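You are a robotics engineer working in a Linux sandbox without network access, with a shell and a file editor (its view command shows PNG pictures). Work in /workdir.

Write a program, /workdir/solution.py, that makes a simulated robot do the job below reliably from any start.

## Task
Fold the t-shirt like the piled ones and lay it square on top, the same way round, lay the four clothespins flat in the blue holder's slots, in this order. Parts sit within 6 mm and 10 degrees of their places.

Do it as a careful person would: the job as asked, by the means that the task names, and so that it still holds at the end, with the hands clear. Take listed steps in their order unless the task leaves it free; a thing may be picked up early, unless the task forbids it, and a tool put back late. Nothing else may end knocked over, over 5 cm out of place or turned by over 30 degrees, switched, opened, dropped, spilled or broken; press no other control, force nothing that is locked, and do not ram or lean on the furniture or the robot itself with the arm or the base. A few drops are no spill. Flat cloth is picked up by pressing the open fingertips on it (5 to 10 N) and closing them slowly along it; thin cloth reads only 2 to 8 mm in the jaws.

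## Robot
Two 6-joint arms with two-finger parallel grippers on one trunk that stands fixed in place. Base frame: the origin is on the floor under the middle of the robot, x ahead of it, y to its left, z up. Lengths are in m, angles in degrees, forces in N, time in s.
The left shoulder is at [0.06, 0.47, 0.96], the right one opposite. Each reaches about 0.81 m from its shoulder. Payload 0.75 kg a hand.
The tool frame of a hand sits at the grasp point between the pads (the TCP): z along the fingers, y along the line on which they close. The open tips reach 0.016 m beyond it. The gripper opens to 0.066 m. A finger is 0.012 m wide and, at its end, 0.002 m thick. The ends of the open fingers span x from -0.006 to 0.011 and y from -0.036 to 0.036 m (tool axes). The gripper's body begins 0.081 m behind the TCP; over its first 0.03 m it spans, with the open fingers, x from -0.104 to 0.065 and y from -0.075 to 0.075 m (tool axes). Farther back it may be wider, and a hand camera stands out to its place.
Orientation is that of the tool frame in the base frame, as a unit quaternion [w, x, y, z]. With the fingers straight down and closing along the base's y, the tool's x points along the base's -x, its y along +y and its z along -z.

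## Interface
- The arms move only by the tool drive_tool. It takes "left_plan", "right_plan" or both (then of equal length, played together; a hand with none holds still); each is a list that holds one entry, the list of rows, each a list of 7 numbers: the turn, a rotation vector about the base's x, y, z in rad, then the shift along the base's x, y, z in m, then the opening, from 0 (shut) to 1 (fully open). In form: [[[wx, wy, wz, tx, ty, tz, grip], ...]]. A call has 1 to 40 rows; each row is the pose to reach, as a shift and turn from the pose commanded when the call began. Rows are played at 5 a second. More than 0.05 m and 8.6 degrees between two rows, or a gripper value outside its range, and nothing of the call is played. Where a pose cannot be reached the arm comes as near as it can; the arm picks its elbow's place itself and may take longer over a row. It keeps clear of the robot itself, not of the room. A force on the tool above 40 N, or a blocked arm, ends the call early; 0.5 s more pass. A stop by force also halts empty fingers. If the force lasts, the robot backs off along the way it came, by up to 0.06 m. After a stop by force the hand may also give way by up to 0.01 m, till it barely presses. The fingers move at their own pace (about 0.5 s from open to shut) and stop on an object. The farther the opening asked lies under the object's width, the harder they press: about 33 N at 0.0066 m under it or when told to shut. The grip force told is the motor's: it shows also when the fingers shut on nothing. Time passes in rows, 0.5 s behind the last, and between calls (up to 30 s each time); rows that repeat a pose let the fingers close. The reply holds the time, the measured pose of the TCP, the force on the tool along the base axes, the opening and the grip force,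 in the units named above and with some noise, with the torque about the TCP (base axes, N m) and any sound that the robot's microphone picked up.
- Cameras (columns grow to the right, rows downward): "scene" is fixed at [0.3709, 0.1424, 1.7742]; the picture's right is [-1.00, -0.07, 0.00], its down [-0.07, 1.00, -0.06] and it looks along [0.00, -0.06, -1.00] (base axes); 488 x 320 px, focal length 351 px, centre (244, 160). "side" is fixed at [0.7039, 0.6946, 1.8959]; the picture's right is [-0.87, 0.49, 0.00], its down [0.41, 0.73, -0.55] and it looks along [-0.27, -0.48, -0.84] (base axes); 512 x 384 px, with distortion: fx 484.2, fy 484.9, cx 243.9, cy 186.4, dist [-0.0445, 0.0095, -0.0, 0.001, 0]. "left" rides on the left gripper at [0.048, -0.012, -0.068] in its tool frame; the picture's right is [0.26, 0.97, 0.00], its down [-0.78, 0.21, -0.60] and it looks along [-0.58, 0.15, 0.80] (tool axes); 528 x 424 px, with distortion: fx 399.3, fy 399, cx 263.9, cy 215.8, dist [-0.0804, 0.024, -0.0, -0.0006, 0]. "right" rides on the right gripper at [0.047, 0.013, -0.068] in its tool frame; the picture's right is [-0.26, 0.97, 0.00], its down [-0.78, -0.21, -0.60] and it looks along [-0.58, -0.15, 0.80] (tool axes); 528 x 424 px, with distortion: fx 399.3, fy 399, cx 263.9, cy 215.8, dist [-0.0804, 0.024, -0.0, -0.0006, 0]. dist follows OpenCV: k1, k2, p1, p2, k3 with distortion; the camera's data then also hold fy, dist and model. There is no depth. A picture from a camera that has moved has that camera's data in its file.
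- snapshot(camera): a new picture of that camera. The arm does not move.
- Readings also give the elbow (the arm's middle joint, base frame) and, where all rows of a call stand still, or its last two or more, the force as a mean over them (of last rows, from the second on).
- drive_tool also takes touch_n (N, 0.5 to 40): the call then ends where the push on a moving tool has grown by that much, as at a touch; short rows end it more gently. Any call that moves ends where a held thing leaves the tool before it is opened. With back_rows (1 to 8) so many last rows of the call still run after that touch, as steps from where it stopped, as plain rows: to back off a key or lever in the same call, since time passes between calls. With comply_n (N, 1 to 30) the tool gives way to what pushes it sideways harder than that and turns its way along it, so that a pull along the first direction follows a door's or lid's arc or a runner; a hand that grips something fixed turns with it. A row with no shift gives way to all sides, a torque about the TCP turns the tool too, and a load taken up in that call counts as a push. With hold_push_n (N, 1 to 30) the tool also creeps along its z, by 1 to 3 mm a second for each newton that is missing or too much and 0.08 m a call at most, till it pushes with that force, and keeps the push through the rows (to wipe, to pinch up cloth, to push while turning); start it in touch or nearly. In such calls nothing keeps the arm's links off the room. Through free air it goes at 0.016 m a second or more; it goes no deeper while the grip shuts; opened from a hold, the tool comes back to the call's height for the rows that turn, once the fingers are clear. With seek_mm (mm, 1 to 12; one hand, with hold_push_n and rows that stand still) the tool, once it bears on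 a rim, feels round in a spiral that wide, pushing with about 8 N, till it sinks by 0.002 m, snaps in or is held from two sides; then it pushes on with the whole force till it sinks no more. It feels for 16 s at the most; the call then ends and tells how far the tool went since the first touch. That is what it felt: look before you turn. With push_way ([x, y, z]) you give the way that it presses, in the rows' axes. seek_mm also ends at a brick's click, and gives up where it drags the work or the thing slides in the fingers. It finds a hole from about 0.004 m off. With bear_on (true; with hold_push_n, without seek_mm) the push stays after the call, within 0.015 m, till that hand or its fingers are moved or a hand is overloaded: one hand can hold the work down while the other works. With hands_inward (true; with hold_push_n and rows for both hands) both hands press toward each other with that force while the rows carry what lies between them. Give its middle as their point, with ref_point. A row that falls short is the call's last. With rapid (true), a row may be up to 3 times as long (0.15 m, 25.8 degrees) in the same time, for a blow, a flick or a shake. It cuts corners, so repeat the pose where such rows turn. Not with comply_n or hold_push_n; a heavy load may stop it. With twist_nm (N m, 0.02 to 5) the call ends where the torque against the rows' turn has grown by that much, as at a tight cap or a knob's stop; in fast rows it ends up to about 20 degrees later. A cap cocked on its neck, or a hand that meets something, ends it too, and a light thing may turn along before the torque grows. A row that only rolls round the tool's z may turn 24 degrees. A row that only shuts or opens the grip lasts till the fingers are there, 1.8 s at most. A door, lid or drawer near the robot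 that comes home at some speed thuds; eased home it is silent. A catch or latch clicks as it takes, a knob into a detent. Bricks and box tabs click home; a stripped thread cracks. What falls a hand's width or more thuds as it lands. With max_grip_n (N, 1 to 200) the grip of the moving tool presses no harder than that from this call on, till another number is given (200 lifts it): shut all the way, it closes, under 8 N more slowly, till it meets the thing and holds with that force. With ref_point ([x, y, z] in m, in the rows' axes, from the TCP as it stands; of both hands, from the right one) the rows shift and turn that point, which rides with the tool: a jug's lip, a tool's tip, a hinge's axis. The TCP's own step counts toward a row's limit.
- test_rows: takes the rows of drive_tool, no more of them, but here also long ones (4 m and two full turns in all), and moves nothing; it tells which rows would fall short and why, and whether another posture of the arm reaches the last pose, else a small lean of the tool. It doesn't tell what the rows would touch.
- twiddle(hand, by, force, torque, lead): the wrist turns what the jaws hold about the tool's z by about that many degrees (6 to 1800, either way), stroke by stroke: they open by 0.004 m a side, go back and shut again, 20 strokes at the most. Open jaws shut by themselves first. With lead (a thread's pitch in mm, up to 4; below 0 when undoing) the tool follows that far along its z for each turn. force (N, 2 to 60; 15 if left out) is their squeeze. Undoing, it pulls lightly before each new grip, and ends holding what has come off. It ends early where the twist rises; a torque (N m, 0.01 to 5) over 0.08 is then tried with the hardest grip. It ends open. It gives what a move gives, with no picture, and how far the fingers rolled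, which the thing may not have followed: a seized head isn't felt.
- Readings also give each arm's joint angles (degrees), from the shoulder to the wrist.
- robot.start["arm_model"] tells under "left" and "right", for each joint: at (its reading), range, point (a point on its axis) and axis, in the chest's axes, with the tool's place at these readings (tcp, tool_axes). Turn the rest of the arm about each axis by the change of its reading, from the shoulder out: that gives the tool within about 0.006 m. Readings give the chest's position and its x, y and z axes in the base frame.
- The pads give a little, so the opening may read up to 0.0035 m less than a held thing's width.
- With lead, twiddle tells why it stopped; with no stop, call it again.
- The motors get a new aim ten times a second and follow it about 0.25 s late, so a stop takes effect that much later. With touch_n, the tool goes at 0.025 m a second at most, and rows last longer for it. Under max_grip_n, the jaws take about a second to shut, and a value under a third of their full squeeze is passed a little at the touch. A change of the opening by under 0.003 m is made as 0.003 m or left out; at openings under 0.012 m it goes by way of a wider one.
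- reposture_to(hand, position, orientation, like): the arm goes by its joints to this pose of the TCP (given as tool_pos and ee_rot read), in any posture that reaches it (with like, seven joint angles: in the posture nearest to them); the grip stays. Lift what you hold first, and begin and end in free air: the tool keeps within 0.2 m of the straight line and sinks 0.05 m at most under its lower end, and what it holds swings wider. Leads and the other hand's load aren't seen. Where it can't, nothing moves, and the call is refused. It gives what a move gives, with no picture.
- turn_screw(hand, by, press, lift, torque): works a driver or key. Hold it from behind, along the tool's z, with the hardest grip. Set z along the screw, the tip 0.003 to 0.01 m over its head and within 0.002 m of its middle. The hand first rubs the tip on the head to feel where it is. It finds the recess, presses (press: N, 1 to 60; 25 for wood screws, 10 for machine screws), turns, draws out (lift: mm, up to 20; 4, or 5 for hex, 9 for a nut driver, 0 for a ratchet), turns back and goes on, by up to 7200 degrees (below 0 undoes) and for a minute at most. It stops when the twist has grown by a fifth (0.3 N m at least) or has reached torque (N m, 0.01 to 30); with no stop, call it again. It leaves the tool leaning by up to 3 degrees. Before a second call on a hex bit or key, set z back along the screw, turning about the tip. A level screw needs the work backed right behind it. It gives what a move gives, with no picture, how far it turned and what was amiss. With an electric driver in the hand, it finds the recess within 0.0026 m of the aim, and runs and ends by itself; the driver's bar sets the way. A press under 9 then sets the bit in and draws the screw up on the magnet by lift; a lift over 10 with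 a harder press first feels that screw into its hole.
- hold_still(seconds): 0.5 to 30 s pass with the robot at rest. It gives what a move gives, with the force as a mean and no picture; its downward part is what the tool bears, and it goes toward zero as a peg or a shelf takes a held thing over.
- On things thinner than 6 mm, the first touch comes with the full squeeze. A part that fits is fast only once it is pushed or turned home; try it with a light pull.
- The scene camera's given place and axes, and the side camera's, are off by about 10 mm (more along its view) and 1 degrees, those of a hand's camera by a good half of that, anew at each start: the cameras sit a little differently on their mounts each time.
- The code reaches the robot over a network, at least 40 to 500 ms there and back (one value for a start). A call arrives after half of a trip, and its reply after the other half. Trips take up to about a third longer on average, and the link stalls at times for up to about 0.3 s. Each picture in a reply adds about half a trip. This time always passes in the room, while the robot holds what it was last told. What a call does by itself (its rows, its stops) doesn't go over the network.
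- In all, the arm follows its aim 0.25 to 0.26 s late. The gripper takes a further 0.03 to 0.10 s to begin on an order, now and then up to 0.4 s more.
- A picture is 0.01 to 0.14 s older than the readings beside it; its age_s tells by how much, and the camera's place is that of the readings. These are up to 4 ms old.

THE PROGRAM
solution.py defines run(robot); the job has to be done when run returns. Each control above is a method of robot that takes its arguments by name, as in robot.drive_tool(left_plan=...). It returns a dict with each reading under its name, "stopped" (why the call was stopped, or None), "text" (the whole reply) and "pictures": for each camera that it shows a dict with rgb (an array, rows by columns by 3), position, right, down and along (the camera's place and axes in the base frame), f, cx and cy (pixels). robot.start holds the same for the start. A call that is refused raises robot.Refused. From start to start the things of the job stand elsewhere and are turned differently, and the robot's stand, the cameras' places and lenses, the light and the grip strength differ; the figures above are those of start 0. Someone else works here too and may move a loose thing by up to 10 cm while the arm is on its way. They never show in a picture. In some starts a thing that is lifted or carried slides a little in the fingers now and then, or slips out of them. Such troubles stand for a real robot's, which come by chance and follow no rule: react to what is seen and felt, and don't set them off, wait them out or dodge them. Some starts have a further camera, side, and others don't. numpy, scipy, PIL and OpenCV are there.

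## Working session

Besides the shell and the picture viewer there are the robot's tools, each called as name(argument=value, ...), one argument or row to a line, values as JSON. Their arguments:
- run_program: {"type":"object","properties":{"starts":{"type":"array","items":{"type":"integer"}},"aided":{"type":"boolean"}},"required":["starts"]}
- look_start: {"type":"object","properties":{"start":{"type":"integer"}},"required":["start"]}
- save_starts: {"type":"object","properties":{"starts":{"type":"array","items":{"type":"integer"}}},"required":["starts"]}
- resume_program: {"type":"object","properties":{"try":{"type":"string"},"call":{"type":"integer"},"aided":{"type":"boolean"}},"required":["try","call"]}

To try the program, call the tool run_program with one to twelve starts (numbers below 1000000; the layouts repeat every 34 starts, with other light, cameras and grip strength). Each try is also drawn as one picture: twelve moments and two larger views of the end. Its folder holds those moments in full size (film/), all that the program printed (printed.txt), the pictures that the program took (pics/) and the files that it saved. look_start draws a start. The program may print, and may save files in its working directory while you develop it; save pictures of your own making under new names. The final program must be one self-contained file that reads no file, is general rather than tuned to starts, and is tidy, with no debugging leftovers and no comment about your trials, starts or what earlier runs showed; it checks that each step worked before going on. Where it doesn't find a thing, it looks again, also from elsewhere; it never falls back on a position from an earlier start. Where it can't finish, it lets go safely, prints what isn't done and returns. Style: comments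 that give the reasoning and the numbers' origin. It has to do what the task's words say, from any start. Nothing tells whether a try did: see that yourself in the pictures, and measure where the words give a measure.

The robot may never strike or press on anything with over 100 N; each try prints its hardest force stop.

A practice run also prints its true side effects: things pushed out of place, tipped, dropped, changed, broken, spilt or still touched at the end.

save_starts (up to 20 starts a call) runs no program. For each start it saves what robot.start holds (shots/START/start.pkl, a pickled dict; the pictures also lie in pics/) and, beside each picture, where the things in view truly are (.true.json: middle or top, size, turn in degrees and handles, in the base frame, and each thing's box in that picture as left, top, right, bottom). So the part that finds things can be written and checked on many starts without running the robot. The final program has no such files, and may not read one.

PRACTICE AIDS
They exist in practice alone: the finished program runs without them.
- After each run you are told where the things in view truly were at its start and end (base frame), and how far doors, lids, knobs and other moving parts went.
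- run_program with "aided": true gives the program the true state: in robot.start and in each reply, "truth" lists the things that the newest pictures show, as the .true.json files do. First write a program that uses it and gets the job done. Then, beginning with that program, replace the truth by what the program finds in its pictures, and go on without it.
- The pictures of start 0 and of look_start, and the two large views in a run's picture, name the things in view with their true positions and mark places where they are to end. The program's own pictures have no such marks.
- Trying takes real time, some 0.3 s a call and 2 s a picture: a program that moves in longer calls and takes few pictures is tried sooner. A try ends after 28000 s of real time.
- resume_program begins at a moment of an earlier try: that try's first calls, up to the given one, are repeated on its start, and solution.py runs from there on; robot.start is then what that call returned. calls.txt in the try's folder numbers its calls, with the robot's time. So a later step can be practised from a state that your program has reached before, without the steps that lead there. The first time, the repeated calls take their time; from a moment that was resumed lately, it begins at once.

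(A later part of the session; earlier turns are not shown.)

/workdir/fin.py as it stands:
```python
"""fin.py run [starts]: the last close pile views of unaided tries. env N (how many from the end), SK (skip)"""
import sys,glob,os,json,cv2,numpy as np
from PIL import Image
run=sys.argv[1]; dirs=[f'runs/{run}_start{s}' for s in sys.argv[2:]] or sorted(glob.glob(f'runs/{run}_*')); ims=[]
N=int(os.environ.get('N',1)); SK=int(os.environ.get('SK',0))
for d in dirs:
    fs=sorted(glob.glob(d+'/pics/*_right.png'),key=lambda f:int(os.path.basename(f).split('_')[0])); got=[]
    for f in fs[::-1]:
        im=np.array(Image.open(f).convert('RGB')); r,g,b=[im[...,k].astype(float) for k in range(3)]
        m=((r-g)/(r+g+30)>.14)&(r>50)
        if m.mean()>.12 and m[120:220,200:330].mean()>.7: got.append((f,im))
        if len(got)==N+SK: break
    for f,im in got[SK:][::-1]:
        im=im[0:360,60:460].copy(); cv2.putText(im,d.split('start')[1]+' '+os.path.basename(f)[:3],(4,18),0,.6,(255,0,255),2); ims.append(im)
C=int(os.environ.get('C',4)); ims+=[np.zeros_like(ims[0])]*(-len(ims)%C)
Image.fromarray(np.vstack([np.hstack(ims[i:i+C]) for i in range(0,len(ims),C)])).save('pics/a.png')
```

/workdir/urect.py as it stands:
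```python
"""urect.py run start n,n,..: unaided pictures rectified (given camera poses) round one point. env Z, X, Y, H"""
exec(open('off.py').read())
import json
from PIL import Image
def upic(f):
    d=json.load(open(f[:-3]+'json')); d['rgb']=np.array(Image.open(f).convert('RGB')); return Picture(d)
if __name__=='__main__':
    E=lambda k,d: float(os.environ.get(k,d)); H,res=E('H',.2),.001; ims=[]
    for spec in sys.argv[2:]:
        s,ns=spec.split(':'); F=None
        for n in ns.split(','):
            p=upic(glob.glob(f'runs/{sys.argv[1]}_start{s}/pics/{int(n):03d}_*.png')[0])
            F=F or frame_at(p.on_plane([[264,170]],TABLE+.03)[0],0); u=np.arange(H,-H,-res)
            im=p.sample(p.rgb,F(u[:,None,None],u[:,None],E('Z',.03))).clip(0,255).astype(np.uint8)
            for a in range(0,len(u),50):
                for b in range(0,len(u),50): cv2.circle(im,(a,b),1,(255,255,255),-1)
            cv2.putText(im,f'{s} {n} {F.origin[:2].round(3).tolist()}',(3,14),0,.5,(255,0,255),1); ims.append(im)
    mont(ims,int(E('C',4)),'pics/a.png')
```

run_program(
  starts=[6014,6015,6016,6017,6018,6019,6020,6021,6022,6023,6024,6025],
)

```text
start 6014: the program ran to its end; ended at 658 s after 380 calls; force stops 0; side effects: none; picture: runs/053_start6014/film.png
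truly, at the start (base frame, m): orange t-shirt middle [0.497, 0.295, 0.742], its own corners (two of the hem, then the upper outer ends) [[0.271, 0.121, 0.742], [0.26, 0.454, 0.742], [0.603, 0.552, 0.743], [0.621, 0.047, 0.743]], the middle of its top edge [0.7, 0.303, 0.742], 100% lying open; blue holder middle [0.283, -0.248, 0.746], turned 13.0 degrees; clothespin middle [0.373, -0.021, 0.748], turned 61.0 degrees; clothespin middle [0.281, -0.11, 0.748], turned -83.0 degrees; clothespin middle [0.265, -0.026, 0.748], turned 180.0 degrees; clothespin middle [0.377, -0.097, 0.748], turned 11.0 degrees; folded orange t-shirt middle [0.59, -0.137, 0.771], turned -105.0 degrees; folded orange t-shirt middle [0.599, -0.137, 0.75], turned -108.0 degrees
truly, at the end (base frame, m): orange t-shirt middle [0.578, -0.108, 0.794], its own corners (two of the hem, then the upper outer ends) [[0.699, -0.101, 0.793], [0.65, -0.208, 0.791], [0.599, -0.098, 0.802], [0.554, -0.122, 0.787]], the middle of its top edge [0.676, -0.145, 0.789], 28% lying open; blue holder middle [0.283, -0.248, 0.746], turned 13.0 degrees; clothespin middle [0.299, -0.245, 0.754], turned 101.0 degrees; clothespin middle [0.268, -0.251, 0.754], turned -78.0 degrees; clothespin middle [0.332, -0.238, 0.754], turned -78.0 degrees; clothespin middle [0.239, -0.257, 0.754], turned 103.0 degrees; mustard pot middle [0.297, 0.629, 0.757], turned 90.0 degrees; pepper pot middle [0.257, 0.684, 0.768], turned 90.0 degrees; egg spoon middle [0.294, 0.736, 0.748], turned -88.0 degrees

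start 6015: the program ran to its end; ended at 726 s after 447 calls; force stops 0; side effects: none; picture: runs/053_start6015/film.png
truly, at the start (base frame, m): orange t-shirt middle [0.56, 0.321, 0.742], its own corners (two of the hem, then the upper outer ends) [[0.325, 0.16, 0.742], [0.332, 0.493, 0.742], [0.681, 0.571, 0.743], [0.668, 0.067, 0.742]], the middle of its top edge [0.763, 0.316, 0.742], 100% lying open; blue holder middle [0.41, -0.192, 0.746], turned 145.0 degrees; clothespin middle [0.383, 0.062, 0.748], turned 75.0 degrees; clothespin middle [0.444, 0.014, 0.748], turned -80.0 degrees; clothespin middle [0.575, 0.03, 0.748], turned 146.0 degrees; clothespin middle [0.504, -0.035, 0.748], turned -100.0 degrees; folded orange t-shirt middle [0.69, -0.151, 0.771], turned -89.0 degrees
truly, at the end (base frame, m): orange t-shirt middle [0.677, -0.145, 0.793], its own corners (two of the hem, then the upper outer ends) [[0.793, -0.096, 0.801], [0.754, -0.205, 0.791], [0.672, -0.089, 0.801], [0.685, -0.197, 0.79]], the middle of its top edge [0.771, -0.139, 0.803], 27% lying open; blue holder middle [0.41, -0.192, 0.746], turned 145.0 degrees; clothespin middle [0.423, -0.2, 0.754], turned 55.0 degrees; clothespin middle [0.45, -0.218, 0.754], turned -125.0 degrees; clothespin middle [0.396, -0.184, 0.754], turned 55.0 degrees; clothespin middle [0.37, -0.166, 0.754], turned -124.0 degrees; mustard pot middle [0.397, 0.679, 0.757], turned 90.0 degrees; pepper pot middle [0.357, 0.734, 0.768], turned 90.0 degrees; salt pot middle [0.432, 0.734, 0.768], turned 90.0 degrees; egg spoon middle [0.395, 0.785, 0.748], turned -88.0 degrees; egg spoon middle [0.395, 0.834, 0.748], turned -92.0 degrees

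start 6016: the program ran to its end; ended at 384 s after 278 calls; force stops 0; side effects: none; picture: runs/053_start6016/film.png
truly, at the start (base frame, m): orange t-shirt middle [0.577, 0.295, 0.742], its own corners (two of the hem, then the upper outer ends) [[0.356, 0.115, 0.742], [0.336, 0.447, 0.742], [0.676, 0.554, 0.743], [0.707, 0.051, 0.743]], the middle of its top edge [0.779, 0.308, 0.742], 100% lying open; blue holder middle [0.425, -0.233, 0.746], turned 179.0 degrees; clothespin middle [0.319, -0.102, 0.748], turned 111.0 degrees; clothespin middle [0.479, 0.048, 0.748], turned 144.0 degrees; clothespin middle [0.397, -0.041, 0.748], turned 114.0 degrees; clothespin middle [0.571, -0.025, 0.748], turned 105.0 degrees; folded orange t-shirt middle [0.695, -0.203, 0.771], turned -97.0 degrees; folded orange t-shirt middle [0.705, -0.206, 0.75], turned -99.0 degrees
truly, at the end (base frame, m): orange t-shirt middle [0.56, 0.27, 0.745], its own corners (two of the hem, then the upper outer ends) [[0.347, 0.11, 0.742], [0.364, 0.306, 0.766], [0.585, 0.478, 0.742], [0.7, 0.058, 0.743]], the middle of its top edge [0.762, 0.318, 0.742], 81% lying open; blue holder middle [0.425, -0.233, 0.746], turned 179.0 degrees; clothespin middle [0.412, -0.233, 0.754], turned 88.0 degrees; clothespin middle [0.473, -0.233, 0.754], turned -92.0 degrees; clothespin middle [0.376, -0.232, 0.754], turned 88.0 degrees; clothespin middle [0.441, -0.232, 0.754], turned 89.0 degrees; mustard pot middle [0.397, 0.629, 0.757], turned 90.0 degrees; pepper pot middle [0.357, 0.684, 0.768], turned 90.0 degrees; salt pot middle [0.432, 0.684, 0.768], turned 90.0 degrees; egg spoon middle [0.395, 0.735, 0.748], turned -88.0 degrees
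The shirt is not folded onto the pile: a cuff could not be pinched

start 6017: the program ran to its end; ended at 667 s after 393 calls; force stops 0; side effects: none; picture: runs/053_start6017/film.png
truly, at the start (base frame, m): orange t-shirt middle [0.438, 0.225, 0.742], its own corners (two of the hem, then the upper outer ends) [[0.209, 0.056, 0.742], [0.205, 0.389, 0.742], [0.55, 0.479, 0.743], [0.556, -0.024, 0.743]], the middle of its top edge [0.641, 0.228, 0.742], 100% lying open; blue holder middle [0.286, -0.255, 0.746], turned -79.0 degrees; clothespin middle [0.251, -0.064, 0.748], turned 94.0 degrees; clothespin middle [0.302, -0.114, 0.748], turned -94.0 degrees; clothespin middle [0.354, -0.117, 0.748], turned 87.0 degrees; clothespin middle [0.411, -0.099, 0.748], turned -64.0 degrees; folded orange t-shirt middle [0.604, -0.144, 0.771], turned -105.0 degrees; folded orange t-shirt middle [0.614, -0.144, 0.75], turned -108.0 degrees
truly, at the end (base frame, m): orange t-shirt middle [0.589, -0.141, 0.795], its own corners (two of the hem, then the upper outer ends) [[0.691, -0.134, 0.797], [0.655, -0.21, 0.798], [0.611, -0.092, 0.801], [0.584, -0.201, 0.792]], the middle of its top edge [0.676, -0.179, 0.788], 25% lying open; blue holder middle [0.286, -0.255, 0.746], turned -79.0 degrees; clothespin middle [0.298, -0.302, 0.754], turned 12.0 degrees; clothespin middle [0.277, -0.21, 0.754], turned -170.0 degrees; clothespin middle [0.285, -0.24, 0.754], turned 11.0 degrees; clothespin middle [0.289, -0.274, 0.754], turned -168.0 degrees; mustard pot middle [0.297, 0.629, 0.757], turned 90.0 degrees; salt pot middle [0.332, 0.684, 0.768], turned 90.0 degrees; pepper pot middle [0.257, 0.684, 0.768], turned 90.0 degrees; egg spoon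 middle [0.295, 0.735, 0.748], turned -88.0 degrees; egg spoon middle [0.295, 0.784, 0.748], turned -92.0 degrees

start 6018: the program ran to its end; ended at 631 s after 400 calls; force stops 0; side effects: none; picture: runs/053_start6018/film.png
truly, at the start (base frame, m): orange t-shirt middle [0.581, 0.391, 0.742], its own corners (two of the hem, then the upper outer ends) [[0.353, 0.22, 0.742], [0.346, 0.553, 0.742], [0.691, 0.646, 0.743], [0.701, 0.141, 0.743]], the middle of its top edge [0.784, 0.395, 0.742], 100% lying open; blue holder middle [0.405, -0.156, 0.746], turned -85.0 degrees; clothespin middle [0.363, -0.016, 0.748], turned 87.0 degrees; clothespin middle [0.309, -0.093, 0.748], turned 89.0 degrees; clothespin middle [0.469, -0.035, 0.748], turned 138.0 degrees; clothespin middle [0.467, 0.111, 0.748], turned -178.0 degrees
truly, at the end (base frame, m): orange t-shirt middle [0.678, -0.05, 0.793], its own corners (two of the hem, then the upper outer ends) [[0.762, 0.034, 0.803], [0.788, -0.032, 0.795], [0.654, -0.002, 0.797], [0.717, -0.081, 0.791]], the middle of its top edge [0.755, -0.007, 0.801], 27% lying open; blue holder middle [0.405, -0.156, 0.746], turned -85.0 degrees; clothespin middle [0.406, -0.172, 0.754], turned 5.0 degrees; clothespin middle [0.402, -0.108, 0.754], turned 3.0 degrees; clothespin middle [0.41, -0.204, 0.754], turned -176.0 degrees; clothespin middle [0.406, -0.142, 0.754], turned 5.0 degrees; mustard pot middle [0.397, 0.729, 0.757], turned 90.0 degrees; pepper pot middle [0.357, 0.784, 0.768], turned 90.0 degrees; salt pot middle [0.432, 0.784, 0.768], turned 90.0 degrees; egg spoon middle [0.395, 0.835, 0.748], turned -88.0 degrees

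start 6019: the program ran to its end; ended at 799 s after 426 calls; force stops 0; side effects: none; picture: runs/053_start6019/film.png
truly, at the start (base frame, m): orange t-shirt middle [0.561, 0.237, 0.742], its own corners (two of the hem, then the upper outer ends) [[0.328, 0.073, 0.742], [0.332, 0.406, 0.742], [0.679, 0.488, 0.743], [0.673, -0.017, 0.743]], the middle of its top edge [0.764, 0.234, 0.742], 100% lying open; blue holder middle [0.383, -0.305, 0.746], turned -81.0 degrees; clothespin middle [0.339, -0.029, 0.748], turned 104.0 degrees; clothespin middle [0.297, -0.139, 0.748], turned -79.0 degrees; clothespin middle [0.369, -0.146, 0.748], turned 60.0 degrees; clothespin middle [0.422, -0.015, 0.748], turned -81.0 degrees; folded orange t-shirt middle [0.612, -0.222, 0.771], turned -100.0 degrees; folded orange t-shirt middle [0.622, -0.225, 0.75], turned -103.0 degrees
truly, at the end (base frame, m): orange t-shirt middle [0.593, -0.218, 0.794], its own corners (two of the hem, then the upper outer ends) [[0.718, -0.212, 0.797], [0.67, -0.284, 0.793], [0.617, -0.16, 0.795], [0.572, -0.278, 0.803]], the middle of its top edge [0.679, -0.227, 0.788], 27% lying open; blue holder middle [0.383, -0.305, 0.746], turned -81.0 degrees; clothespin middle [0.386, -0.321, 0.754], turned 9.0 degrees; clothespin middle [0.391, -0.353, 0.754], turned -171.0 degrees; clothespin middle [0.374, -0.257, 0.754], turned 10.0 degrees; clothespin middle [0.379, -0.288, 0.754], turned -171.0 degrees

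start 6020: the program ran to its end; ended at 659 s after 424 calls; force stops 0; side effects: none; picture: runs/053_start6020/film.png
truly, at the start (base frame, m): orange t-shirt middle [0.568, 0.251, 0.742], its own corners (two of the hem, then the upper outer ends) [[0.337, 0.084, 0.742], [0.337, 0.417, 0.742], [0.683, 0.503, 0.743], [0.683, -0.002, 0.743]], the middle of its top edge [0.771, 0.251, 0.742], 100% lying open; blue holder middle [0.438, -0.229, 0.746], turned 90.0 degrees; clothespin middle [0.355, -0.104, 0.748], turned 86.0 degrees; clothespin middle [0.433, 0.002, 0.748], turned 1.0 degrees; clothespin middle [0.422, -0.072, 0.748], turned 112.0 degrees; clothespin middle [0.49, -0.103, 0.748], turned -110.0 degrees
truly, at the end (base frame, m): orange t-shirt middle [0.652, -0.128, 0.794], its own corners (two of the hem, then the upper outer ends) [[0.763, -0.091, 0.799], [0.73, -0.176, 0.79], [0.685, -0.07, 0.804], [0.659, -0.184, 0.791]], the middle of its top edge [0.751, -0.146, 0.789], 25% lying open; blue holder middle [0.438, -0.229, 0.746], turned 90.0 degrees; clothespin middle [0.436, -0.278, 0.754], turned -1.0 degrees; clothespin middle [0.438, -0.213, 0.754], turned -1.0 degrees; clothespin middle [0.439, -0.181, 0.754], turned 0.0 degrees; clothespin middle [0.438, -0.246, 0.754], turned 180.0 degrees

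start 6021: the program ran to its end; ended at 794 s after 401 calls; force stops 0; side effects: none; picture: runs/053_start6021/film.png
truly, at the start (base frame, m): orange t-shirt middle [0.529, 0.22, 0.742], its own corners (two of the hem, then the upper outer ends) [[0.301, 0.049, 0.742], [0.294, 0.382, 0.742], [0.639, 0.475, 0.743], [0.649, -0.03, 0.743]], the middle of its top edge [0.732, 0.224, 0.742], 100% lying open; blue holder middle [0.383, -0.277, 0.746], turned -179.0 degrees; clothespin middle [0.299, -0.151, 0.748], turned 86.0 degrees; clothespin middle [0.26, -0.214, 0.748], turned 98.0 degrees; clothespin middle [0.332, -0.046, 0.748], turned -66.0 degrees; clothespin middle [0.418, -0.129, 0.748], turned 59.0 degrees; folded orange t-shirt middle [0.617, -0.207, 0.771], turned -73.0 degrees; folded orange t-shirt middle [0.627, -0.196, 0.75], turned -76.0 degrees
truly, at the end (base frame, m): orange t-shirt middle [0.6, -0.211, 0.794], its own corners (two of the hem, then the upper outer ends) [[0.673, -0.144, 0.803], [0.709, -0.208, 0.798], [0.598, -0.153, 0.795], [0.61, -0.263, 0.801]], the middle of its top edge [0.69, -0.192, 0.788], 27% lying open; blue holder middle [0.383, -0.277, 0.746], turned -179.0 degrees; clothespin middle [0.367, -0.277, 0.754], turned 91.0 degrees; clothespin middle [0.336, -0.278, 0.754], turned 91.0 degrees; clothespin middle [0.432, -0.275, 0.754], turned -86.0 degrees; clothespin middle [0.4, -0.276, 0.754], turned 92.0 degrees

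start 6022: the program ran to its end; ended at 753 s after 456 calls; force stops 0; side effects: none; picture: runs/053_start6022/film.png
truly, at the start (base frame, m): orange t-shirt middle [0.58, 0.223, 0.742], its own corners (two of the hem, then the upper outer ends) [[0.338, 0.072, 0.742], [0.36, 0.404, 0.742], [0.711, 0.467, 0.743], [0.678, -0.037, 0.743]], the middle of its top edge [0.782, 0.209, 0.742], 100% lying open; blue holder middle [0.375, -0.302, 0.746], turned -95.0 degrees; clothespin middle [0.343, -0.095, 0.748], turned 103.0 degrees; clothespin middle [0.403, -0.044, 0.748], turned -66.0 degrees; clothespin middle [0.42, -0.161, 0.748], turned -99.0 degrees; clothespin middle [0.466, -0.215, 0.748], turned -87.0 degrees; folded orange t-shirt middle [0.614, -0.224, 0.771], turned -90.0 degrees; folded orange t-shirt middle [0.624, -0.22, 0.75], turned -92.0 degrees
truly, at the end (base frame, m): orange t-shirt middle [0.598, -0.21, 0.794], its own corners (two of the hem, then the upper outer ends) [[0.702, -0.155, 0.808], [0.709, -0.234, 0.794], [0.603, -0.153, 0.795], [0.593, -0.262, 0.791]], the middle of its top edge [0.695, -0.211, 0.792], 28% lying open; blue holder middle [0.375, -0.302, 0.746], turned -95.0 degrees; clothespin middle [0.379, -0.258, 0.754], turned -6.0 degrees; clothespin middle [0.378, -0.286, 0.754], turned 174.0 degrees; clothespin middle [0.375, -0.319, 0.754], turned 174.0 degrees; clothespin middle [0.37, -0.352, 0.754], turned 175.0 degrees; mustard pot middle [0.397, 0.579, 0.757], turned 90.0 degrees; pepper pot middle [0.357, 0.634, 0.768], turned 90.0 degrees; salt pot middle [0.432, 0.634, 0.768], turned 90.0 degrees; egg spoon middle [0.394, 0.686, 0.748], turned -88.0 degrees; egg spoon middle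 [0.394, 0.734, 0.748], turned -92.0 degrees; egg cup middle [0.359, 0.797, 0.758], turned 90.0 degrees; egg cup middle [0.431, 0.797, 0.758], turned 90.0 degrees

start 6023: the program ran to its end; ended at 653 s after 415 calls; force stops 0; side effects: none; picture: runs/053_start6023/film.png
truly, at the start (base frame, m): orange t-shirt middle [0.527, 0.249, 0.742], its own corners (two of the hem, then the upper outer ends) [[0.328, 0.045, 0.742], [0.27, 0.373, 0.742], [0.596, 0.518, 0.743], [0.684, 0.02, 0.743]], the middle of its top edge [0.727, 0.284, 0.742], 100% lying open; blue holder middle [0.29, -0.233, 0.746], turned -84.0 degrees; clothespin middle [0.252, -0.077, 0.748], turned 89.0 degrees; clothespin middle [0.294, -0.081, 0.748], turned -91.0 degrees; clothespin middle [0.455, -0.009, 0.748], turned 78.0 degrees; clothespin middle [0.369, 0.004, 0.748], turned -123.0 degrees; folded orange t-shirt middle [0.587, -0.187, 0.771], turned -95.0 degrees
truly, at the end (base frame, m): orange t-shirt middle [0.562, -0.174, 0.795], its own corners (two of the hem, then the upper outer ends) [[0.666, -0.142, 0.797], [0.649, -0.253, 0.797], [0.562, -0.117, 0.795], [0.558, -0.234, 0.803]], the middle of its top edge [0.655, -0.18, 0.789], 26% lying open; blue holder middle [0.29, -0.233, 0.746], turned -84.0 degrees; clothespin middle [0.292, -0.25, 0.754], turned 4.0 degrees; clothespin middle [0.289, -0.217, 0.754], turned -175.0 degrees; clothespin middle [0.286, -0.186, 0.754], turned 6.0 degrees; clothespin middle [0.294, -0.282, 0.754], turned -174.0 degrees; mustard pot middle [0.297, 0.629, 0.757], turned 90.0 degrees; salt pot middle [0.332, 0.684, 0.768], turned 90.0 degrees; egg spoon middle [0.295, 0.735, 0.748], turned -88.0 degrees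; egg spoon middle [0.295, 0.784, 0.748], turned -92.0 degrees

start 6024: the program ran to its end; ended at 631 s after 373 calls; force stops 0; side effects: none; picture: runs/053_start6024/film.png
truly, at the start (base frame, m): orange t-shirt middle [0.494, 0.239, 0.742], its own corners (two of the hem, then the upper outer ends) [[0.255, 0.083, 0.742], [0.271, 0.416, 0.742], [0.621, 0.485, 0.743], [0.597, -0.019, 0.743]], the middle of its top edge [0.697, 0.229, 0.742], 100% lying open; blue holder middle [0.322, -0.287, 0.746], turned 168.0 degrees; clothespin middle [0.298, -0.042, 0.748], turned -112.0 degrees; clothespin middle [0.266, -0.176, 0.748], turned -16.0 degrees; clothespin middle [0.41, -0.047, 0.748], turned 104.0 degrees; clothespin middle [0.344, -0.157, 0.748], turned -94.0 degrees; folded orange t-shirt middle [0.603, -0.251, 0.771], turned -79.0 degrees; folded orange t-shirt middle [0.614, -0.238, 0.75], turned -82.0 degrees
truly, at the end (base frame, m): orange t-shirt middle [0.586, -0.241, 0.796], its own corners (two of the hem, then the upper outer ends) [[0.678, -0.225, 0.793], [0.696, -0.263, 0.794], [0.595, -0.192, 0.795], [0.603, -0.295, 0.791]], the middle of its top edge [0.686, -0.232, 0.796], 25% lying open; blue holder middle [0.323, -0.287, 0.746], turned 168.0 degrees; clothespin middle [0.37, -0.295, 0.754], turned -102.0 degrees; clothespin middle [0.276, -0.276, 0.754], turned 79.0 degrees; clothespin middle [0.338, -0.292, 0.754], turned 78.0 degrees; clothespin middle [0.308, -0.284, 0.754], turned -103.0 degrees; mustard pot middle [0.297, 0.579, 0.757], turned 90.0 degrees; salt pot middle [0.332, 0.634, 0.768], turned 90.0 degrees; pepper pot middle [0.257, 0.634, 0.768], turned 90.0 degrees; egg spoon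 middle [0.295, 0.685, 0.748], turned -88.0 degrees; egg spoon middle [0.295, 0.734, 0.748], turned -92.0 degrees; egg cup middle [0.331, 0.797, 0.758], turned 90.0 degrees; egg cup middle [0.259, 0.797, 0.758], turned 90.0 degrees; breakfast tray middle [0.497, 0.783, 0.751], turned -90.0 degrees

start 6025: the program ran to its end; ended at 621 s after 405 calls; force stops 0; side effects: none; picture: runs/053_start6025/film.png
truly, at the start (base frame, m): orange t-shirt middle [0.591, 0.224, 0.742], its own corners (two of the hem, then the upper outer ends) [[0.344, 0.081, 0.742], [0.377, 0.413, 0.742], [0.73, 0.464, 0.743], [0.681, -0.038, 0.743]], the middle of its top edge [0.793, 0.205, 0.742], 100% lying open; blue holder middle [0.397, -0.291, 0.746], turned -90.0 degrees; clothespin middle [0.339, -0.139, 0.748], turned -91.0 degrees; clothespin middle [0.411, -0.025, 0.748], turned -121.0 degrees; clothespin middle [0.502, -0.282, 0.748], turned -96.0 degrees; clothespin middle [0.492, -0.131, 0.748], turned -128.0 degrees; folded orange t-shirt middle [0.732, -0.201, 0.771], turned -84.0 degrees; folded orange t-shirt middle [0.744, -0.193, 0.75], turned -87.0 degrees
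truly, at the end (base frame, m): orange t-shirt middle [0.719, -0.193, 0.794], its own corners (two of the hem, then the upper outer ends) [[0.809, -0.11, 0.803], [0.824, -0.21, 0.795], [0.717, -0.136, 0.803], [0.74, -0.245, 0.795]], the middle of its top edge [0.82, -0.174, 0.795], 26% lying open; blue holder middle [0.397, -0.292, 0.746], turned -90.0 degrees; clothespin middle [0.395, -0.308, 0.754], turned 178.0 degrees; clothespin middle [0.397, -0.34, 0.754], turned 179.0 degrees; clothespin middle [0.396, -0.247, 0.754], turned -179.0 degrees; clothespin middle [0.398, -0.276, 0.754], turned -180.0 degrees; mustard pot middle [0.397, 0.579, 0.757], turned 90.0 degrees; pepper pot middle [0.357, 0.634, 0.768], turned 90.0 degrees; salt pot middle [0.432, 0.634, 0.768], turned 90.0 degrees; egg spoon middle [0.395, 0.685, 0.748], turned -88.0 degrees; egg spoon middle [0.395, 0.734, 0.748], turned -92.0 degrees; egg cup middle [0.359, 0.797, 0.758], turned 90.0 degrees; egg cup middle [0.431, 0.797, 0.758], turned 90.0 degrees
```

```bash
cd /workdir; timeout 100 python3 ujudge.py 053; SK=1 timeout 60 python3 fin.py 053; ls runs/053_start6016/pics | grep png | tr '\n' ' '
```

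```text
6014 support 0.68 moved 23 far 116 left 112 right -101 nearmost -114
6015 support 0.60 moved 22 far 129 left 112 right -94 nearmost -114
000_left.png 000_right.png 000_scene.png 000_side.png 004_scene.png 007_right.png 009_right.png 011_right.png 014_right.png 016_right.png 022_left.png 025_left.png 027_left.png 030_left.png 032_left.png 035_left.png 040_right.png 042_right.png 045_right.png 047_right.png 050_right.png 053_right.png 056_right.png 058_right.png 061_right.png 085_right.png 091_left.png 115_left.png 119_right.png 141_right.png 145_left.png 157_left.png 160_left.png 170_left.png 180_left.png 190_left.png 207_right.png 209_right.png 231_right.png 233_right.png 254_right.png 257_right.png 279_right.png 281_right.png 304_right.png 306_right.png 308_right.png 310_right.png 312_right.png Traceback (most recent call last):
  File "/workdir/ujudge.py", line 17, in <module>
    print(d[-4:],'support %.2f'%F.support,'moved %.0f'%(np.linalg.norm(b.place-a.place)*1000),'far %.0f left %.0f right %.0f nearmost %.0f'%(rim[:,0].max(),rim[:,1].max(),rim[:,1].min(),rim[:,0].min()))
                                                                                                                                             ~~~~~~~~~~~~^^
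    return umr_maximum(a, axis, None, out, keepdims, initial, where)
ValueError: zero-size array to reduction operation maximum which has no identity
```

View /workdir/pics/a.png

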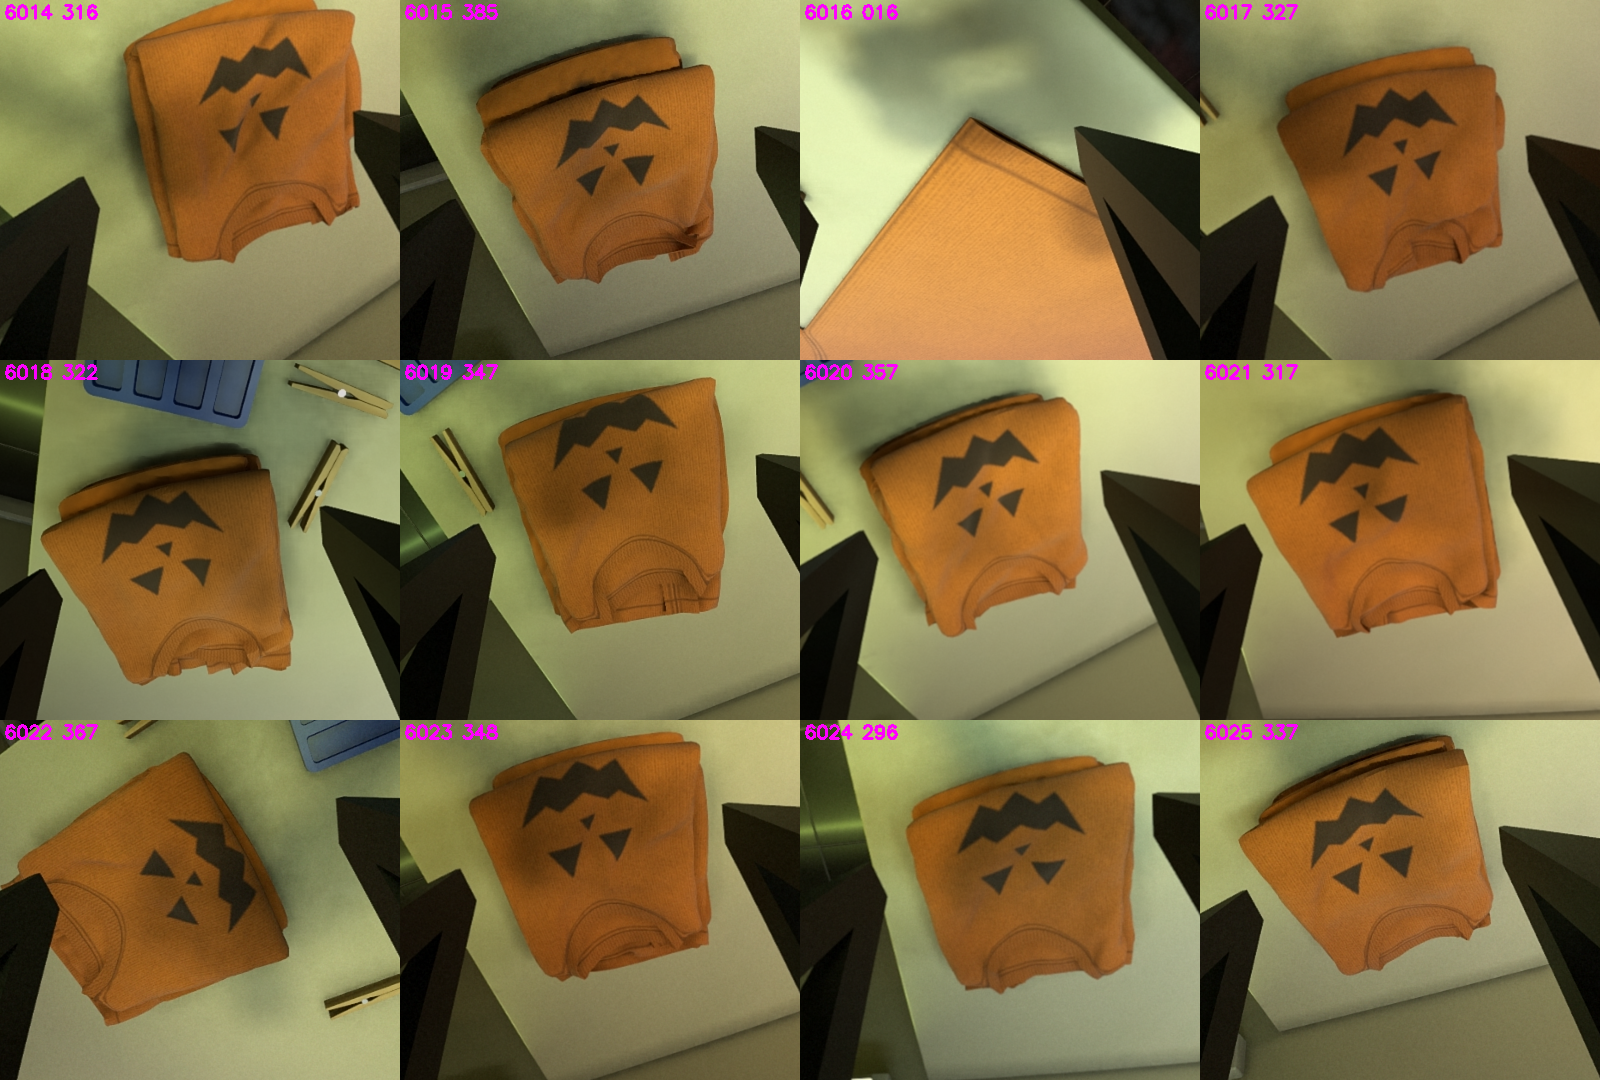

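View /workdir/runs/053_start6016/film.png

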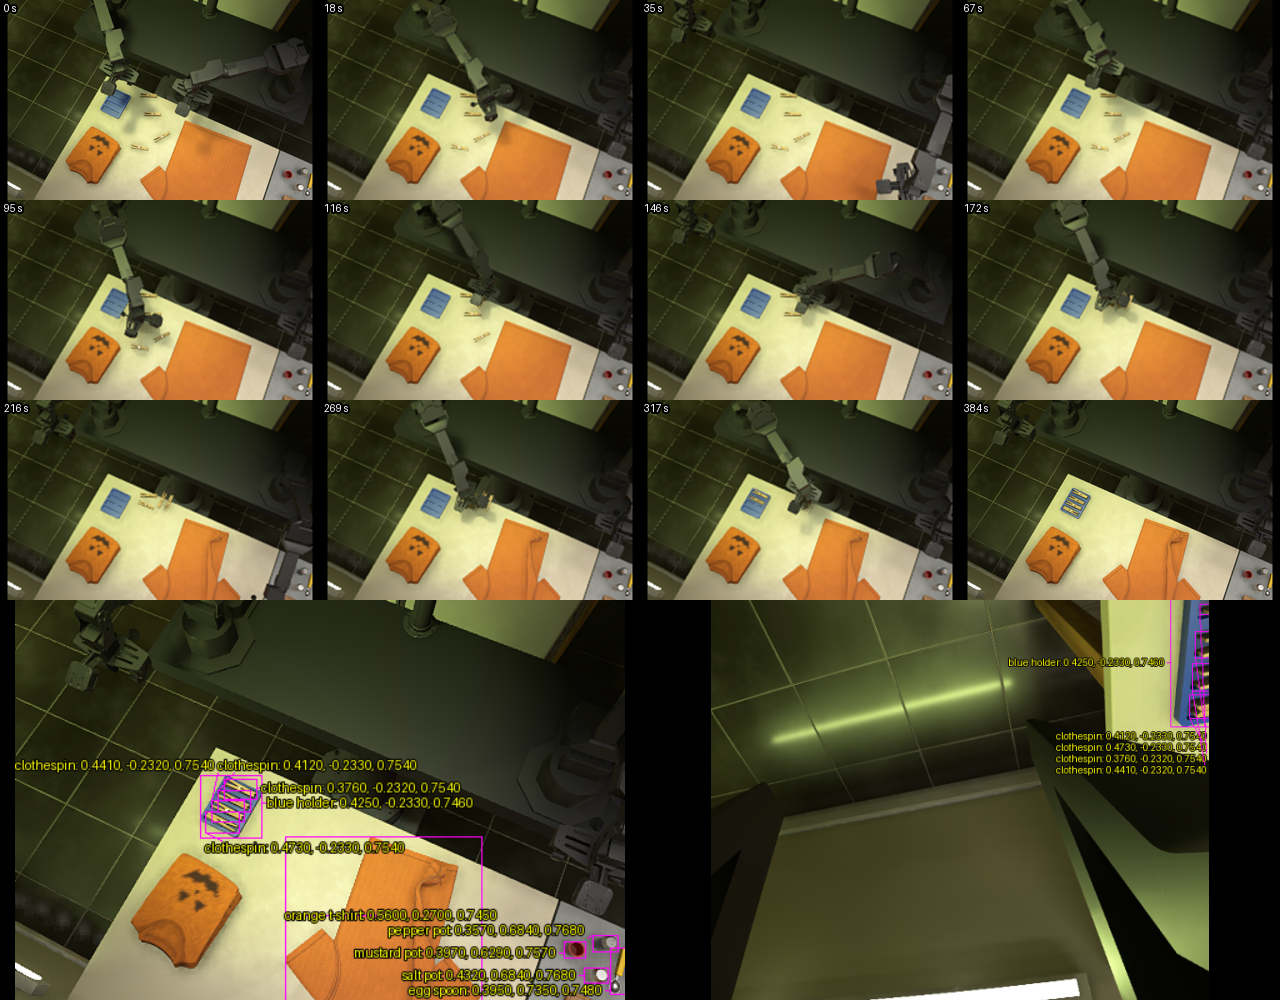

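```bash
cd /workdir; sed -i 's/^for d in sorted(\(.*\)):$/for d in [d for d in sorted(\1) if "6016" not in d]:/' ujudge.py; cat ujudge.py; timeout 100 python3 ujudge.py 053; python3 - <<'E'
import cv2,numpy as np
ims=[cv2.imread(f'runs/053_start6016/pics/{n}_left.png') for n in (145,157,160,170,180,190)]
cv2.imwrite('pics/c.png',np.vstack([np.hstack(ims[:3]),np.hstack(ims[3:])]))
E
sed -n 143,195p runs/053_start6016/calls.txt | cut -c1-100 | tr '\n' ';'; sed -n 1,215p dev/f7_cloth.py
```

```text
"""ujudge.py run: laid shirt rectified in the frame of the pile as fitted just before laying (same viewpoint)"""
exec(open('urect.py').read().split("if __name__")[0])
run=sys.argv[1]; ims=[]; res,H,W=.001,.18,.155
for d in [f'runs/{run}_start{s}' for s in sys.argv[2:]] or sorted(glob.glob(f'runs/{run}_*')):
    fs=sorted(glob.glob(d+'/pics/*.png')); k=max(i for i,f in enumerate(fs) if 'left' in f)
    R=[f for f in fs[:k] if 'right' in f]; a=upic(R[-2]); after=[upic(f) for f in fs[k+1:k+3]]
    b=min(after,key=lambda p:np.linalg.norm(p.place-a.place)+abs(rotvec(p.axes@a.axes.T)).sum()*.1)
    yaw=heading_of(a.axes[:,1]); best=None
    for dy in(-25,-10,5):
      for du in(0,.04):
        g=frame_at(a.on_plane([[264,170]],TABLE+.04)[0],yaw+dy).shifted(du,0); f=fit_outline([a],'cloth',g,PILE,[PILE_RIM],gate=.05)
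        if not best or f.support>best.support: best=f
    F=best; u=np.arange(H,-H,-res); v=np.arange(W,-W,-res); px=lambda q:(int((W-q[1])/res),int((H-q[0])/res))
    im=b.sample(b.rgb,F(u[:,None,None],v[:,None],.052)).clip(0,255).astype(np.uint8)
    cv2.rectangle(im,px((.1145,.0945)),px((-.1145,-.0945)),(0,255,255),1); cv2.rectangle(im,px((.0895,.0695)),px((-.0895,-.0695)),(0,120,255),1)
    rim=F.local(b.on_plane(b.rim('cloth'),TABLE+.052))*1000; rim=rim[(abs(rim)<170).all(1)]
    print(d[-4:],'support %.2f'%F.support,'moved %.0f'%(np.linalg.norm(b.place-a.place)*1000),'far %.0f left %.0f right %.0f nearmost %.0f'%(rim[:,0].max(),rim[:,1].max(),rim[:,1].min(),rim[:,0].min()))
    cv2.putText(im,d[-4:],(3,14),0,.5,(255,0,255),1); ims.append(im)
mont(ims,6,'pics/b.png')
6014 support 0.68 moved 23 far 116 left 112 right -101 nearmost -114
6015 support 0.60 moved 22 far 129 left 112 right -94 nearmost -114
143 222.0 s drive_tool;144 222.8 s drive_tool;145 223.7 s drive_tool;146 226.3 s drive_tool;147 228.3 s drive_tool;148 229.3 s drive_tool;149 230.4 s drive_tool;150 231.4 s drive_tool;151 231.5 s snapshot;152 232.6 s drive_tool;153 233.4 s drive_tool;154 234.2 s drive_tool;155 236.6 s drive_tool;156 238.6 s drive_tool;157 239.6 s drive_tool;158 240.6 s drive_tool;159 241.6 s drive_tool;160 241.7 s snapshot;161 242.9 s drive_tool;162 243.7 s drive_tool;163 244.5 s drive_tool;164 246.9 s drive_tool;165 248.9 s drive_tool;166 249.9 s drive_tool;167 250.9 s drive_tool;168 252.3 s drive_tool;169 255.3 s drive_tool;170 256.1 s drive_tool;171 257.1 s drive_tool;172 258.1 s drive_tool;173 258.9 s drive_tool;174 259.7 s drive_tool;175 263.5 s drive_tool;176 263.6 s snapshot;177 266.2 s drive_tool;178 266.3 s snapshot;179 268.4 s drive_tool;180 269.2 s drive_tool;181 270.1 s drive_tool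;182 270.9 s drive_tool;183 271.6 s drive_tool;184 273.4 s drive_tool;185 274.4 s drive_tool;186 276.4 s drive_tool;187 277.3 s drive_tool;188 278.1 s drive_tool;189 279.0 s drive_tool;190 279.8 s drive_tool;191 280.6 s drive_tool;192 281.8 s drive_tool;193 282.8 s drive_tool;194 284.0 s drive_tool;195 285.4 s drive_tool;# ---------------------------------------------------------------- handling cloth

# A kind of pinch: how wide the jaws come down, how far they tilt so that the outer finger is on the
# table when the inner one is on the cloth, how thick the cloth is, and how far the hand moves in as they
# shut, so that the inner finger does not drag the top layer out.
Pinch = namedtuple("Pinch", "gap tilt thickness sweep")
EDGE_PINCH = Pinch(0.028, 6, 0.003, 0.001)         # the flat shirt's two layers
HEM_PINCH = Pinch(0.032, 8, 0.008, 0.005)          # the hem with a side folded onto it
BUNDLE_PINCH = Pinch(FULL_GAP, 14, 0.018, 0.04)    # the shoulders with sleeves and hem folded onto them
OUTSIDE = 0.008                        # the outer finger comes down this far off the cloth
TRIES = 4

# Where to pinch: a point on an edge, the heading into the cloth, the hand's yaw, the kind of pinch,
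# and the hand's lean along the edge.
Grip = namedtuple("Grip", "edge inward yaw kind lean", defaults=[0])


def pressing(force):
    return {"hold_push_n": force, "push_way": [0, 0, -1]}


def holds_cloth(arm):
    """Empty jaws read under 1 mm, two layers 2 mm and the whole bundle about 8 mm."""
    return 0.001 < arm.gap < 0.016


def pinch_pose(arm, grip):
    """The jaws across an edge. For reach they lean along it, which keeps both fingertips down."""
    spot = grip.edge + unit(grip.inward) * (grip.kind.gap / 2 - OUTSIDE)
    along, R = arm.easy_yaw(spot, grip.yaw), tool_axes(grip.yaw, grip.kind.tilt, grip.inward)
    leans = sorted(range(-40, 41), key=lambda lean: abs(lean - grip.lean))
    return arm.first_reachable([(spot, tipped(lean, along) @ R) for lean in leans])


def hover(arm, grip):
    """Come to a place from which the camera sees the edge just ahead of the fingertips."""
    spot, R = pinch_pose(arm, grip)
    arm.rise(0.07)
    arm.travel(spot - R[:, 2] * 0.1 + UP * 0.02, R, grip.kind.gap / FULL_GAP)
    arm.move([(spot - R[:, 2] * 0.07, R)])


def aimed(arm, grip):
    """A grip moved to where the hovering hand sees the edge. The bundle's edge has no one height to go by."""
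    if grip.kind is BUNDLE_PINCH:
        return grip
    seen = arm.look().cloth_edge(grip.edge, grip.inward, max(grip.kind.thickness / 2, RIM))
    return grip if seen is None else grip._replace(edge=seen)


def pinch(grips):
    """From the hover, pinch up the cloth's edge. True if every hand holds it.

    The hands shut together: one alone would drag the cloth from under the other.
    """
    kind = next(iter(grips.values())).kind
    poses = {arm: pinch_pose(arm, aimed(arm, grip)) for arm, grip in grips.items()}
    for height in (kind.thickness + 0.03, kind.thickness + 0.012, kind.thickness / 3 + 0.006):
        move({arm: [(spot + UP * height, R)] for arm, (spot, R) in poses.items()})
    shares, plans = np.array([0, 0, 0, 0.2, 0.4, 0.6, 0.8, 1, 1]), {}     # three rows to find the table, then shut
    for arm, grip in grips.items():
        way = [(arm.tip + unit(grip.inward) * kind.sweep * share, arm.axes) for share in shares]
        plans[arm] = arm.rows_for(way, arm.grip * (1 - shares))[0]
    shut = play(plans, max_grip_n=200, **pressing(6))
    for arm in grips:
        if not shut or arm.gap > 0.01:
            arm.set_gap(0)
    return all(map(holds_cloth, grips))


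def take_hold(grips):
    """Pinch with each arm at its grip. True if all of them hold."""
    for _ in range(TRIES):
        for arm, grip in grips.items():
            hover(arm, grip)
        if pinch(grips):
            return True
        for arm, grip in grips.items():
            arm.set_gap(grip.kind.gap)
    return False


def carry(arms, stations, pace=0.7):
    """Take held cloth through stations, each a list of the arms' poses. False if it slipped out."""
    for _ in range(TRIES):
        move(dict(zip(arms, zip(*stations))), pace=pace)
        if not all(map(holds_cloth, arms)):
            return False
        if all(np.linalg.norm(arm.tip - tip) < 0.006 for arm, (tip, _) in zip(arms, stations[-1])):
            break
        # The call ended early, or the arms sag: go on from the nearest station.
        at = np.argmin([np.linalg.norm(poses[0][0] - arms[0].tip) for poses in stations])
        stations = stations[min(at + 1, len(stations) - 1):]
    return True


def let_go(arms, gap, opening, leaving):
    """Open the jaws to `gap` while the hands shift by half of that along `opening`, so that one finger stays
    put. Then take the hands through the shifts in `leaving`."""
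    move({arm: [arm.reaching(arm.tip + opening * (gap - arm.gap) / 2, arm.axes)] for arm in arms}, gap / FULL_GAP)
    for arm in arms:
        if arm.gap < gap - 0.005:
            arm.set_gap(gap)
    move({arm: [arm.reaching(arm.tip + shift, arm.axes) for shift in leaving] for arm in arms}, pace=0.5)


def slide(arm, stations, thickness, push=4, step=0.024):
    """Press the open fingertips on the cloth at the first frame and take it through the others.

    The fingers grip the cloth better than the table does, so a light push is enough. Returns how far they went.
    """
    lean = next((lean for lean in range(41)
                 if all(arm.spare(at.origin, tool_axes(at.yaw, lean)) > 0.02 for at in stations)), 40)
    first, R = stations[0], tool_axes(stations[0].yaw, lean)
    arm.rise(0.1)
    arm.travel(first(0, 0, 0.1), R, 1.0)
    arm.lower(first.origin, R, [thickness + 0.03, thickness])
    arm.send([[0] * 6 + [1]] * 6, **pressing(push))
    start, way = arm.tip, []
    for a, b in zip(stations, stations[1:]):
        steps = int(max(apart(a.origin, b.origin) / step, abs(b.yaw - a.yaw) / 6)) + 1
        way += [(start + a.origin + (b.origin - a.origin) * share - first.origin,
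                 tool_axes(a.yaw + (b.yaw - a.yaw) * share, lean)) for share in np.linspace(0, 1, steps + 1)[1:]]
    arm.move(way, **pressing(push))
    arm.rise(0.1)
    return arm.tip - start


# ---------------------------------------------------------------- folding the shirt

CREASE = 0.09                          # from the middle line: half the pile's width, less the fold's bulge
HALF_WIDTH, NAPE = 0.166, np.array([0.434, 0.0])
CUFF, CUFF_YAW = np.array([0.296, 0.2325]), 32     # the middle of the left cuff's edge, and that edge's heading
HALF_FOLDED = np.array([*SHIRT[SHIRT[:, 1] < CREASE], (0.424, CREASE), (0.0, CREASE)])
STRIP = mirrored([(0.0, 0.089), (0.424, 0.093), (0.438, 0.067), (0.449, 0.054), (0.436, 0.026), (0.434, 0.0)])
APART_LEAN = 35                        # two hands that work side by side lean apart by this much
SHARES = np.linspace(0, 1, 13)[1:]

# The fold across. The hem hangs in a curve, so with the fingertips this high the nape lies this far ahead
# of them. They end short of the nape by what hangs beyond them and a finger's width.
HEM_LIFT, NAPE_AHEAD, HEM_SHORT = 0.245, 0.262, 0.052

# The flip. The fingers hold the bundle this far from its end and to either side of its middle line.
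BITE, GRIP_V = 0.04, 0.07
# It lies square on the pile if the fingers lay it along this line (u, v, yaw in the pile's frame), with its fold
# landing this far along it. The stiffer left arm bites 8 mm deeper than the right, so it hangs a little askew.
LAYING_LINE, LANDING = (-0.197, -0.008, 1.0), 0.065
# The top layer is on the inside of the bend while it is laid, and stays slack by about the bundle's thickness.
# A level pull of that length takes this up. A longer one would drag the pile.
TAUT = 0.026
LAY_REACH = 0.737                      # from a shoulder to the pile's far corners, with the fingers leaning out


def ramp(run, drop, floor=0.0, steep=0.0):
    """The distances and heights along which hanging cloth is laid down, till the lower finger just clears it.

    Between a straight line and a circle's arc, the cloth neither buckles nor drags the part that lies already.
    Up to the distance `steep` the way is nearly plumb, so that cloth lands there whether it hangs long or short.
    """
    return [(max(run * share, 0.3 * run * share + 0.7 * steep), floor + 0.035 + (drop - 0.035) * (1 - share ** 1.4))
            for share in [0, *SHARES]]


class Folding:
    """The work on the shirt. It lies face down with its collar far; the piled ones lie face up, collars far.

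    So its sides and then its hem are folded onto its back, the bundle is turned round on the table, and
    two hands flip it end over end onto the pile. Only the left arm reaches the flat shirt and only the
    right one the pile's far end, so both are slid to where the next step can reach them, and the pile
    is slid back in the end.
    """

    def __init__(self, left, right, scene):
        self.left, self.right, self.scene = left, right, scene
        self.hands, self.sides = [left, right], {left: 1, right: -1}
        self.home, self.pile_top = scene.pile, PILE_TOP
        # The strip's hem stays about where the shirt's is, on the table, but far enough from the trunk for two hands.
        self.near = max(0.335, min(scene.shirt(0, v)[0] for v in (-HALF_WIDTH, HALF_WIDTH)) - 0.01)
        self.strip_place = Frame(self.near, max(0.155, max(self.home(u, v)[1] for u, v in PILE) + CREASE + 0.02), 0)
        # Turned 13 degrees short of a half turn, the bundle leaves the left wrist room to roll through the flip.
        self.flip_place = self.strip_place.shifted(0.12, 0, 167)

    def fold_and_lay(self):
        self.fold_side(self.scene.shirt, 1)
        shirt = self.bring_in_right_cuff(self.scene.shirt)
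        self.fold_side(shirt, -1)
        bundle = self.turn_round(self.fold_hem(*self.bring_in_strip(shirt)))
        self.slide_pile(self.laying_place())
        self.lay_on_pile(bundle)
        self.smooth_collar()
        self.check_pile()

    def view(self, spot, distance, yaw, lean=-15):
        self.left.rise(0.1)
        return self.left.view(spot, distance, yaw, lean).without(self.scene.pile, PILE, PILE_TOP)

    def measure(self, what, frame, polygon, height, spots, **how):
        """Fit an outline near a frame to views of some spots in it; if that fails, to views from farther off.

        A fifth of the outline has to fit: a sound fit has twice that even where the pile hides a part.
        """
        middle = (polygon.min(0) + polygon.max(0)) / 2
        for distance, turned, gate in ((0.38, -10, 0.08), (0.46, -40, 0.14)):
            pictures = [self.view(frame(*spot), distance, wrap(frame.yaw, 180) + turned) for spot in spots]
            fitted = fit_outline(pictures, "cloth", frame.shifted(*middle), polygon - middle, [height], gate, **how)
            if fitted.support > 0.4 * np.ptp(polygon, axis=0).sum():
                return fitted, pictures
        raise Unfinished(f"{what} does not have the outline it should have")

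    def fold_side(self, shirt, side):
        """Fold a side of the shirt (1: left, -1: right) onto its back: the hem's corner, then the sleeve."""
        left, cuff = self.left, CUFF * [1, side]
        if not self.fold_corner(shirt, side, 0.02, HALF_WIDTH):
            raise Unfinished("a corner of the hem could not be pinched")
        mark(self, "corner", shirt)Traceback (most recent call last):
  File "/workdir/ujudge.py", line 17, in <module>
    print(d[-4:],'support %.2f'%F.support,'moved %.0f'%(np.linalg.norm(b.place-a.place)*1000),'far %.0f left %.0f right %.0f nearmost %.0f'%(rim[:,0].max(),rim[:,1].max(),rim[:,1].min(),rim[:,0].min()))
                                                                                                                                             ~~~~~~~~~~~~^^
    return umr_maximum(a, axis, None, out, keepdims, initial, where)
ValueError: zero-size array to reduction operation maximum which has no identity
```

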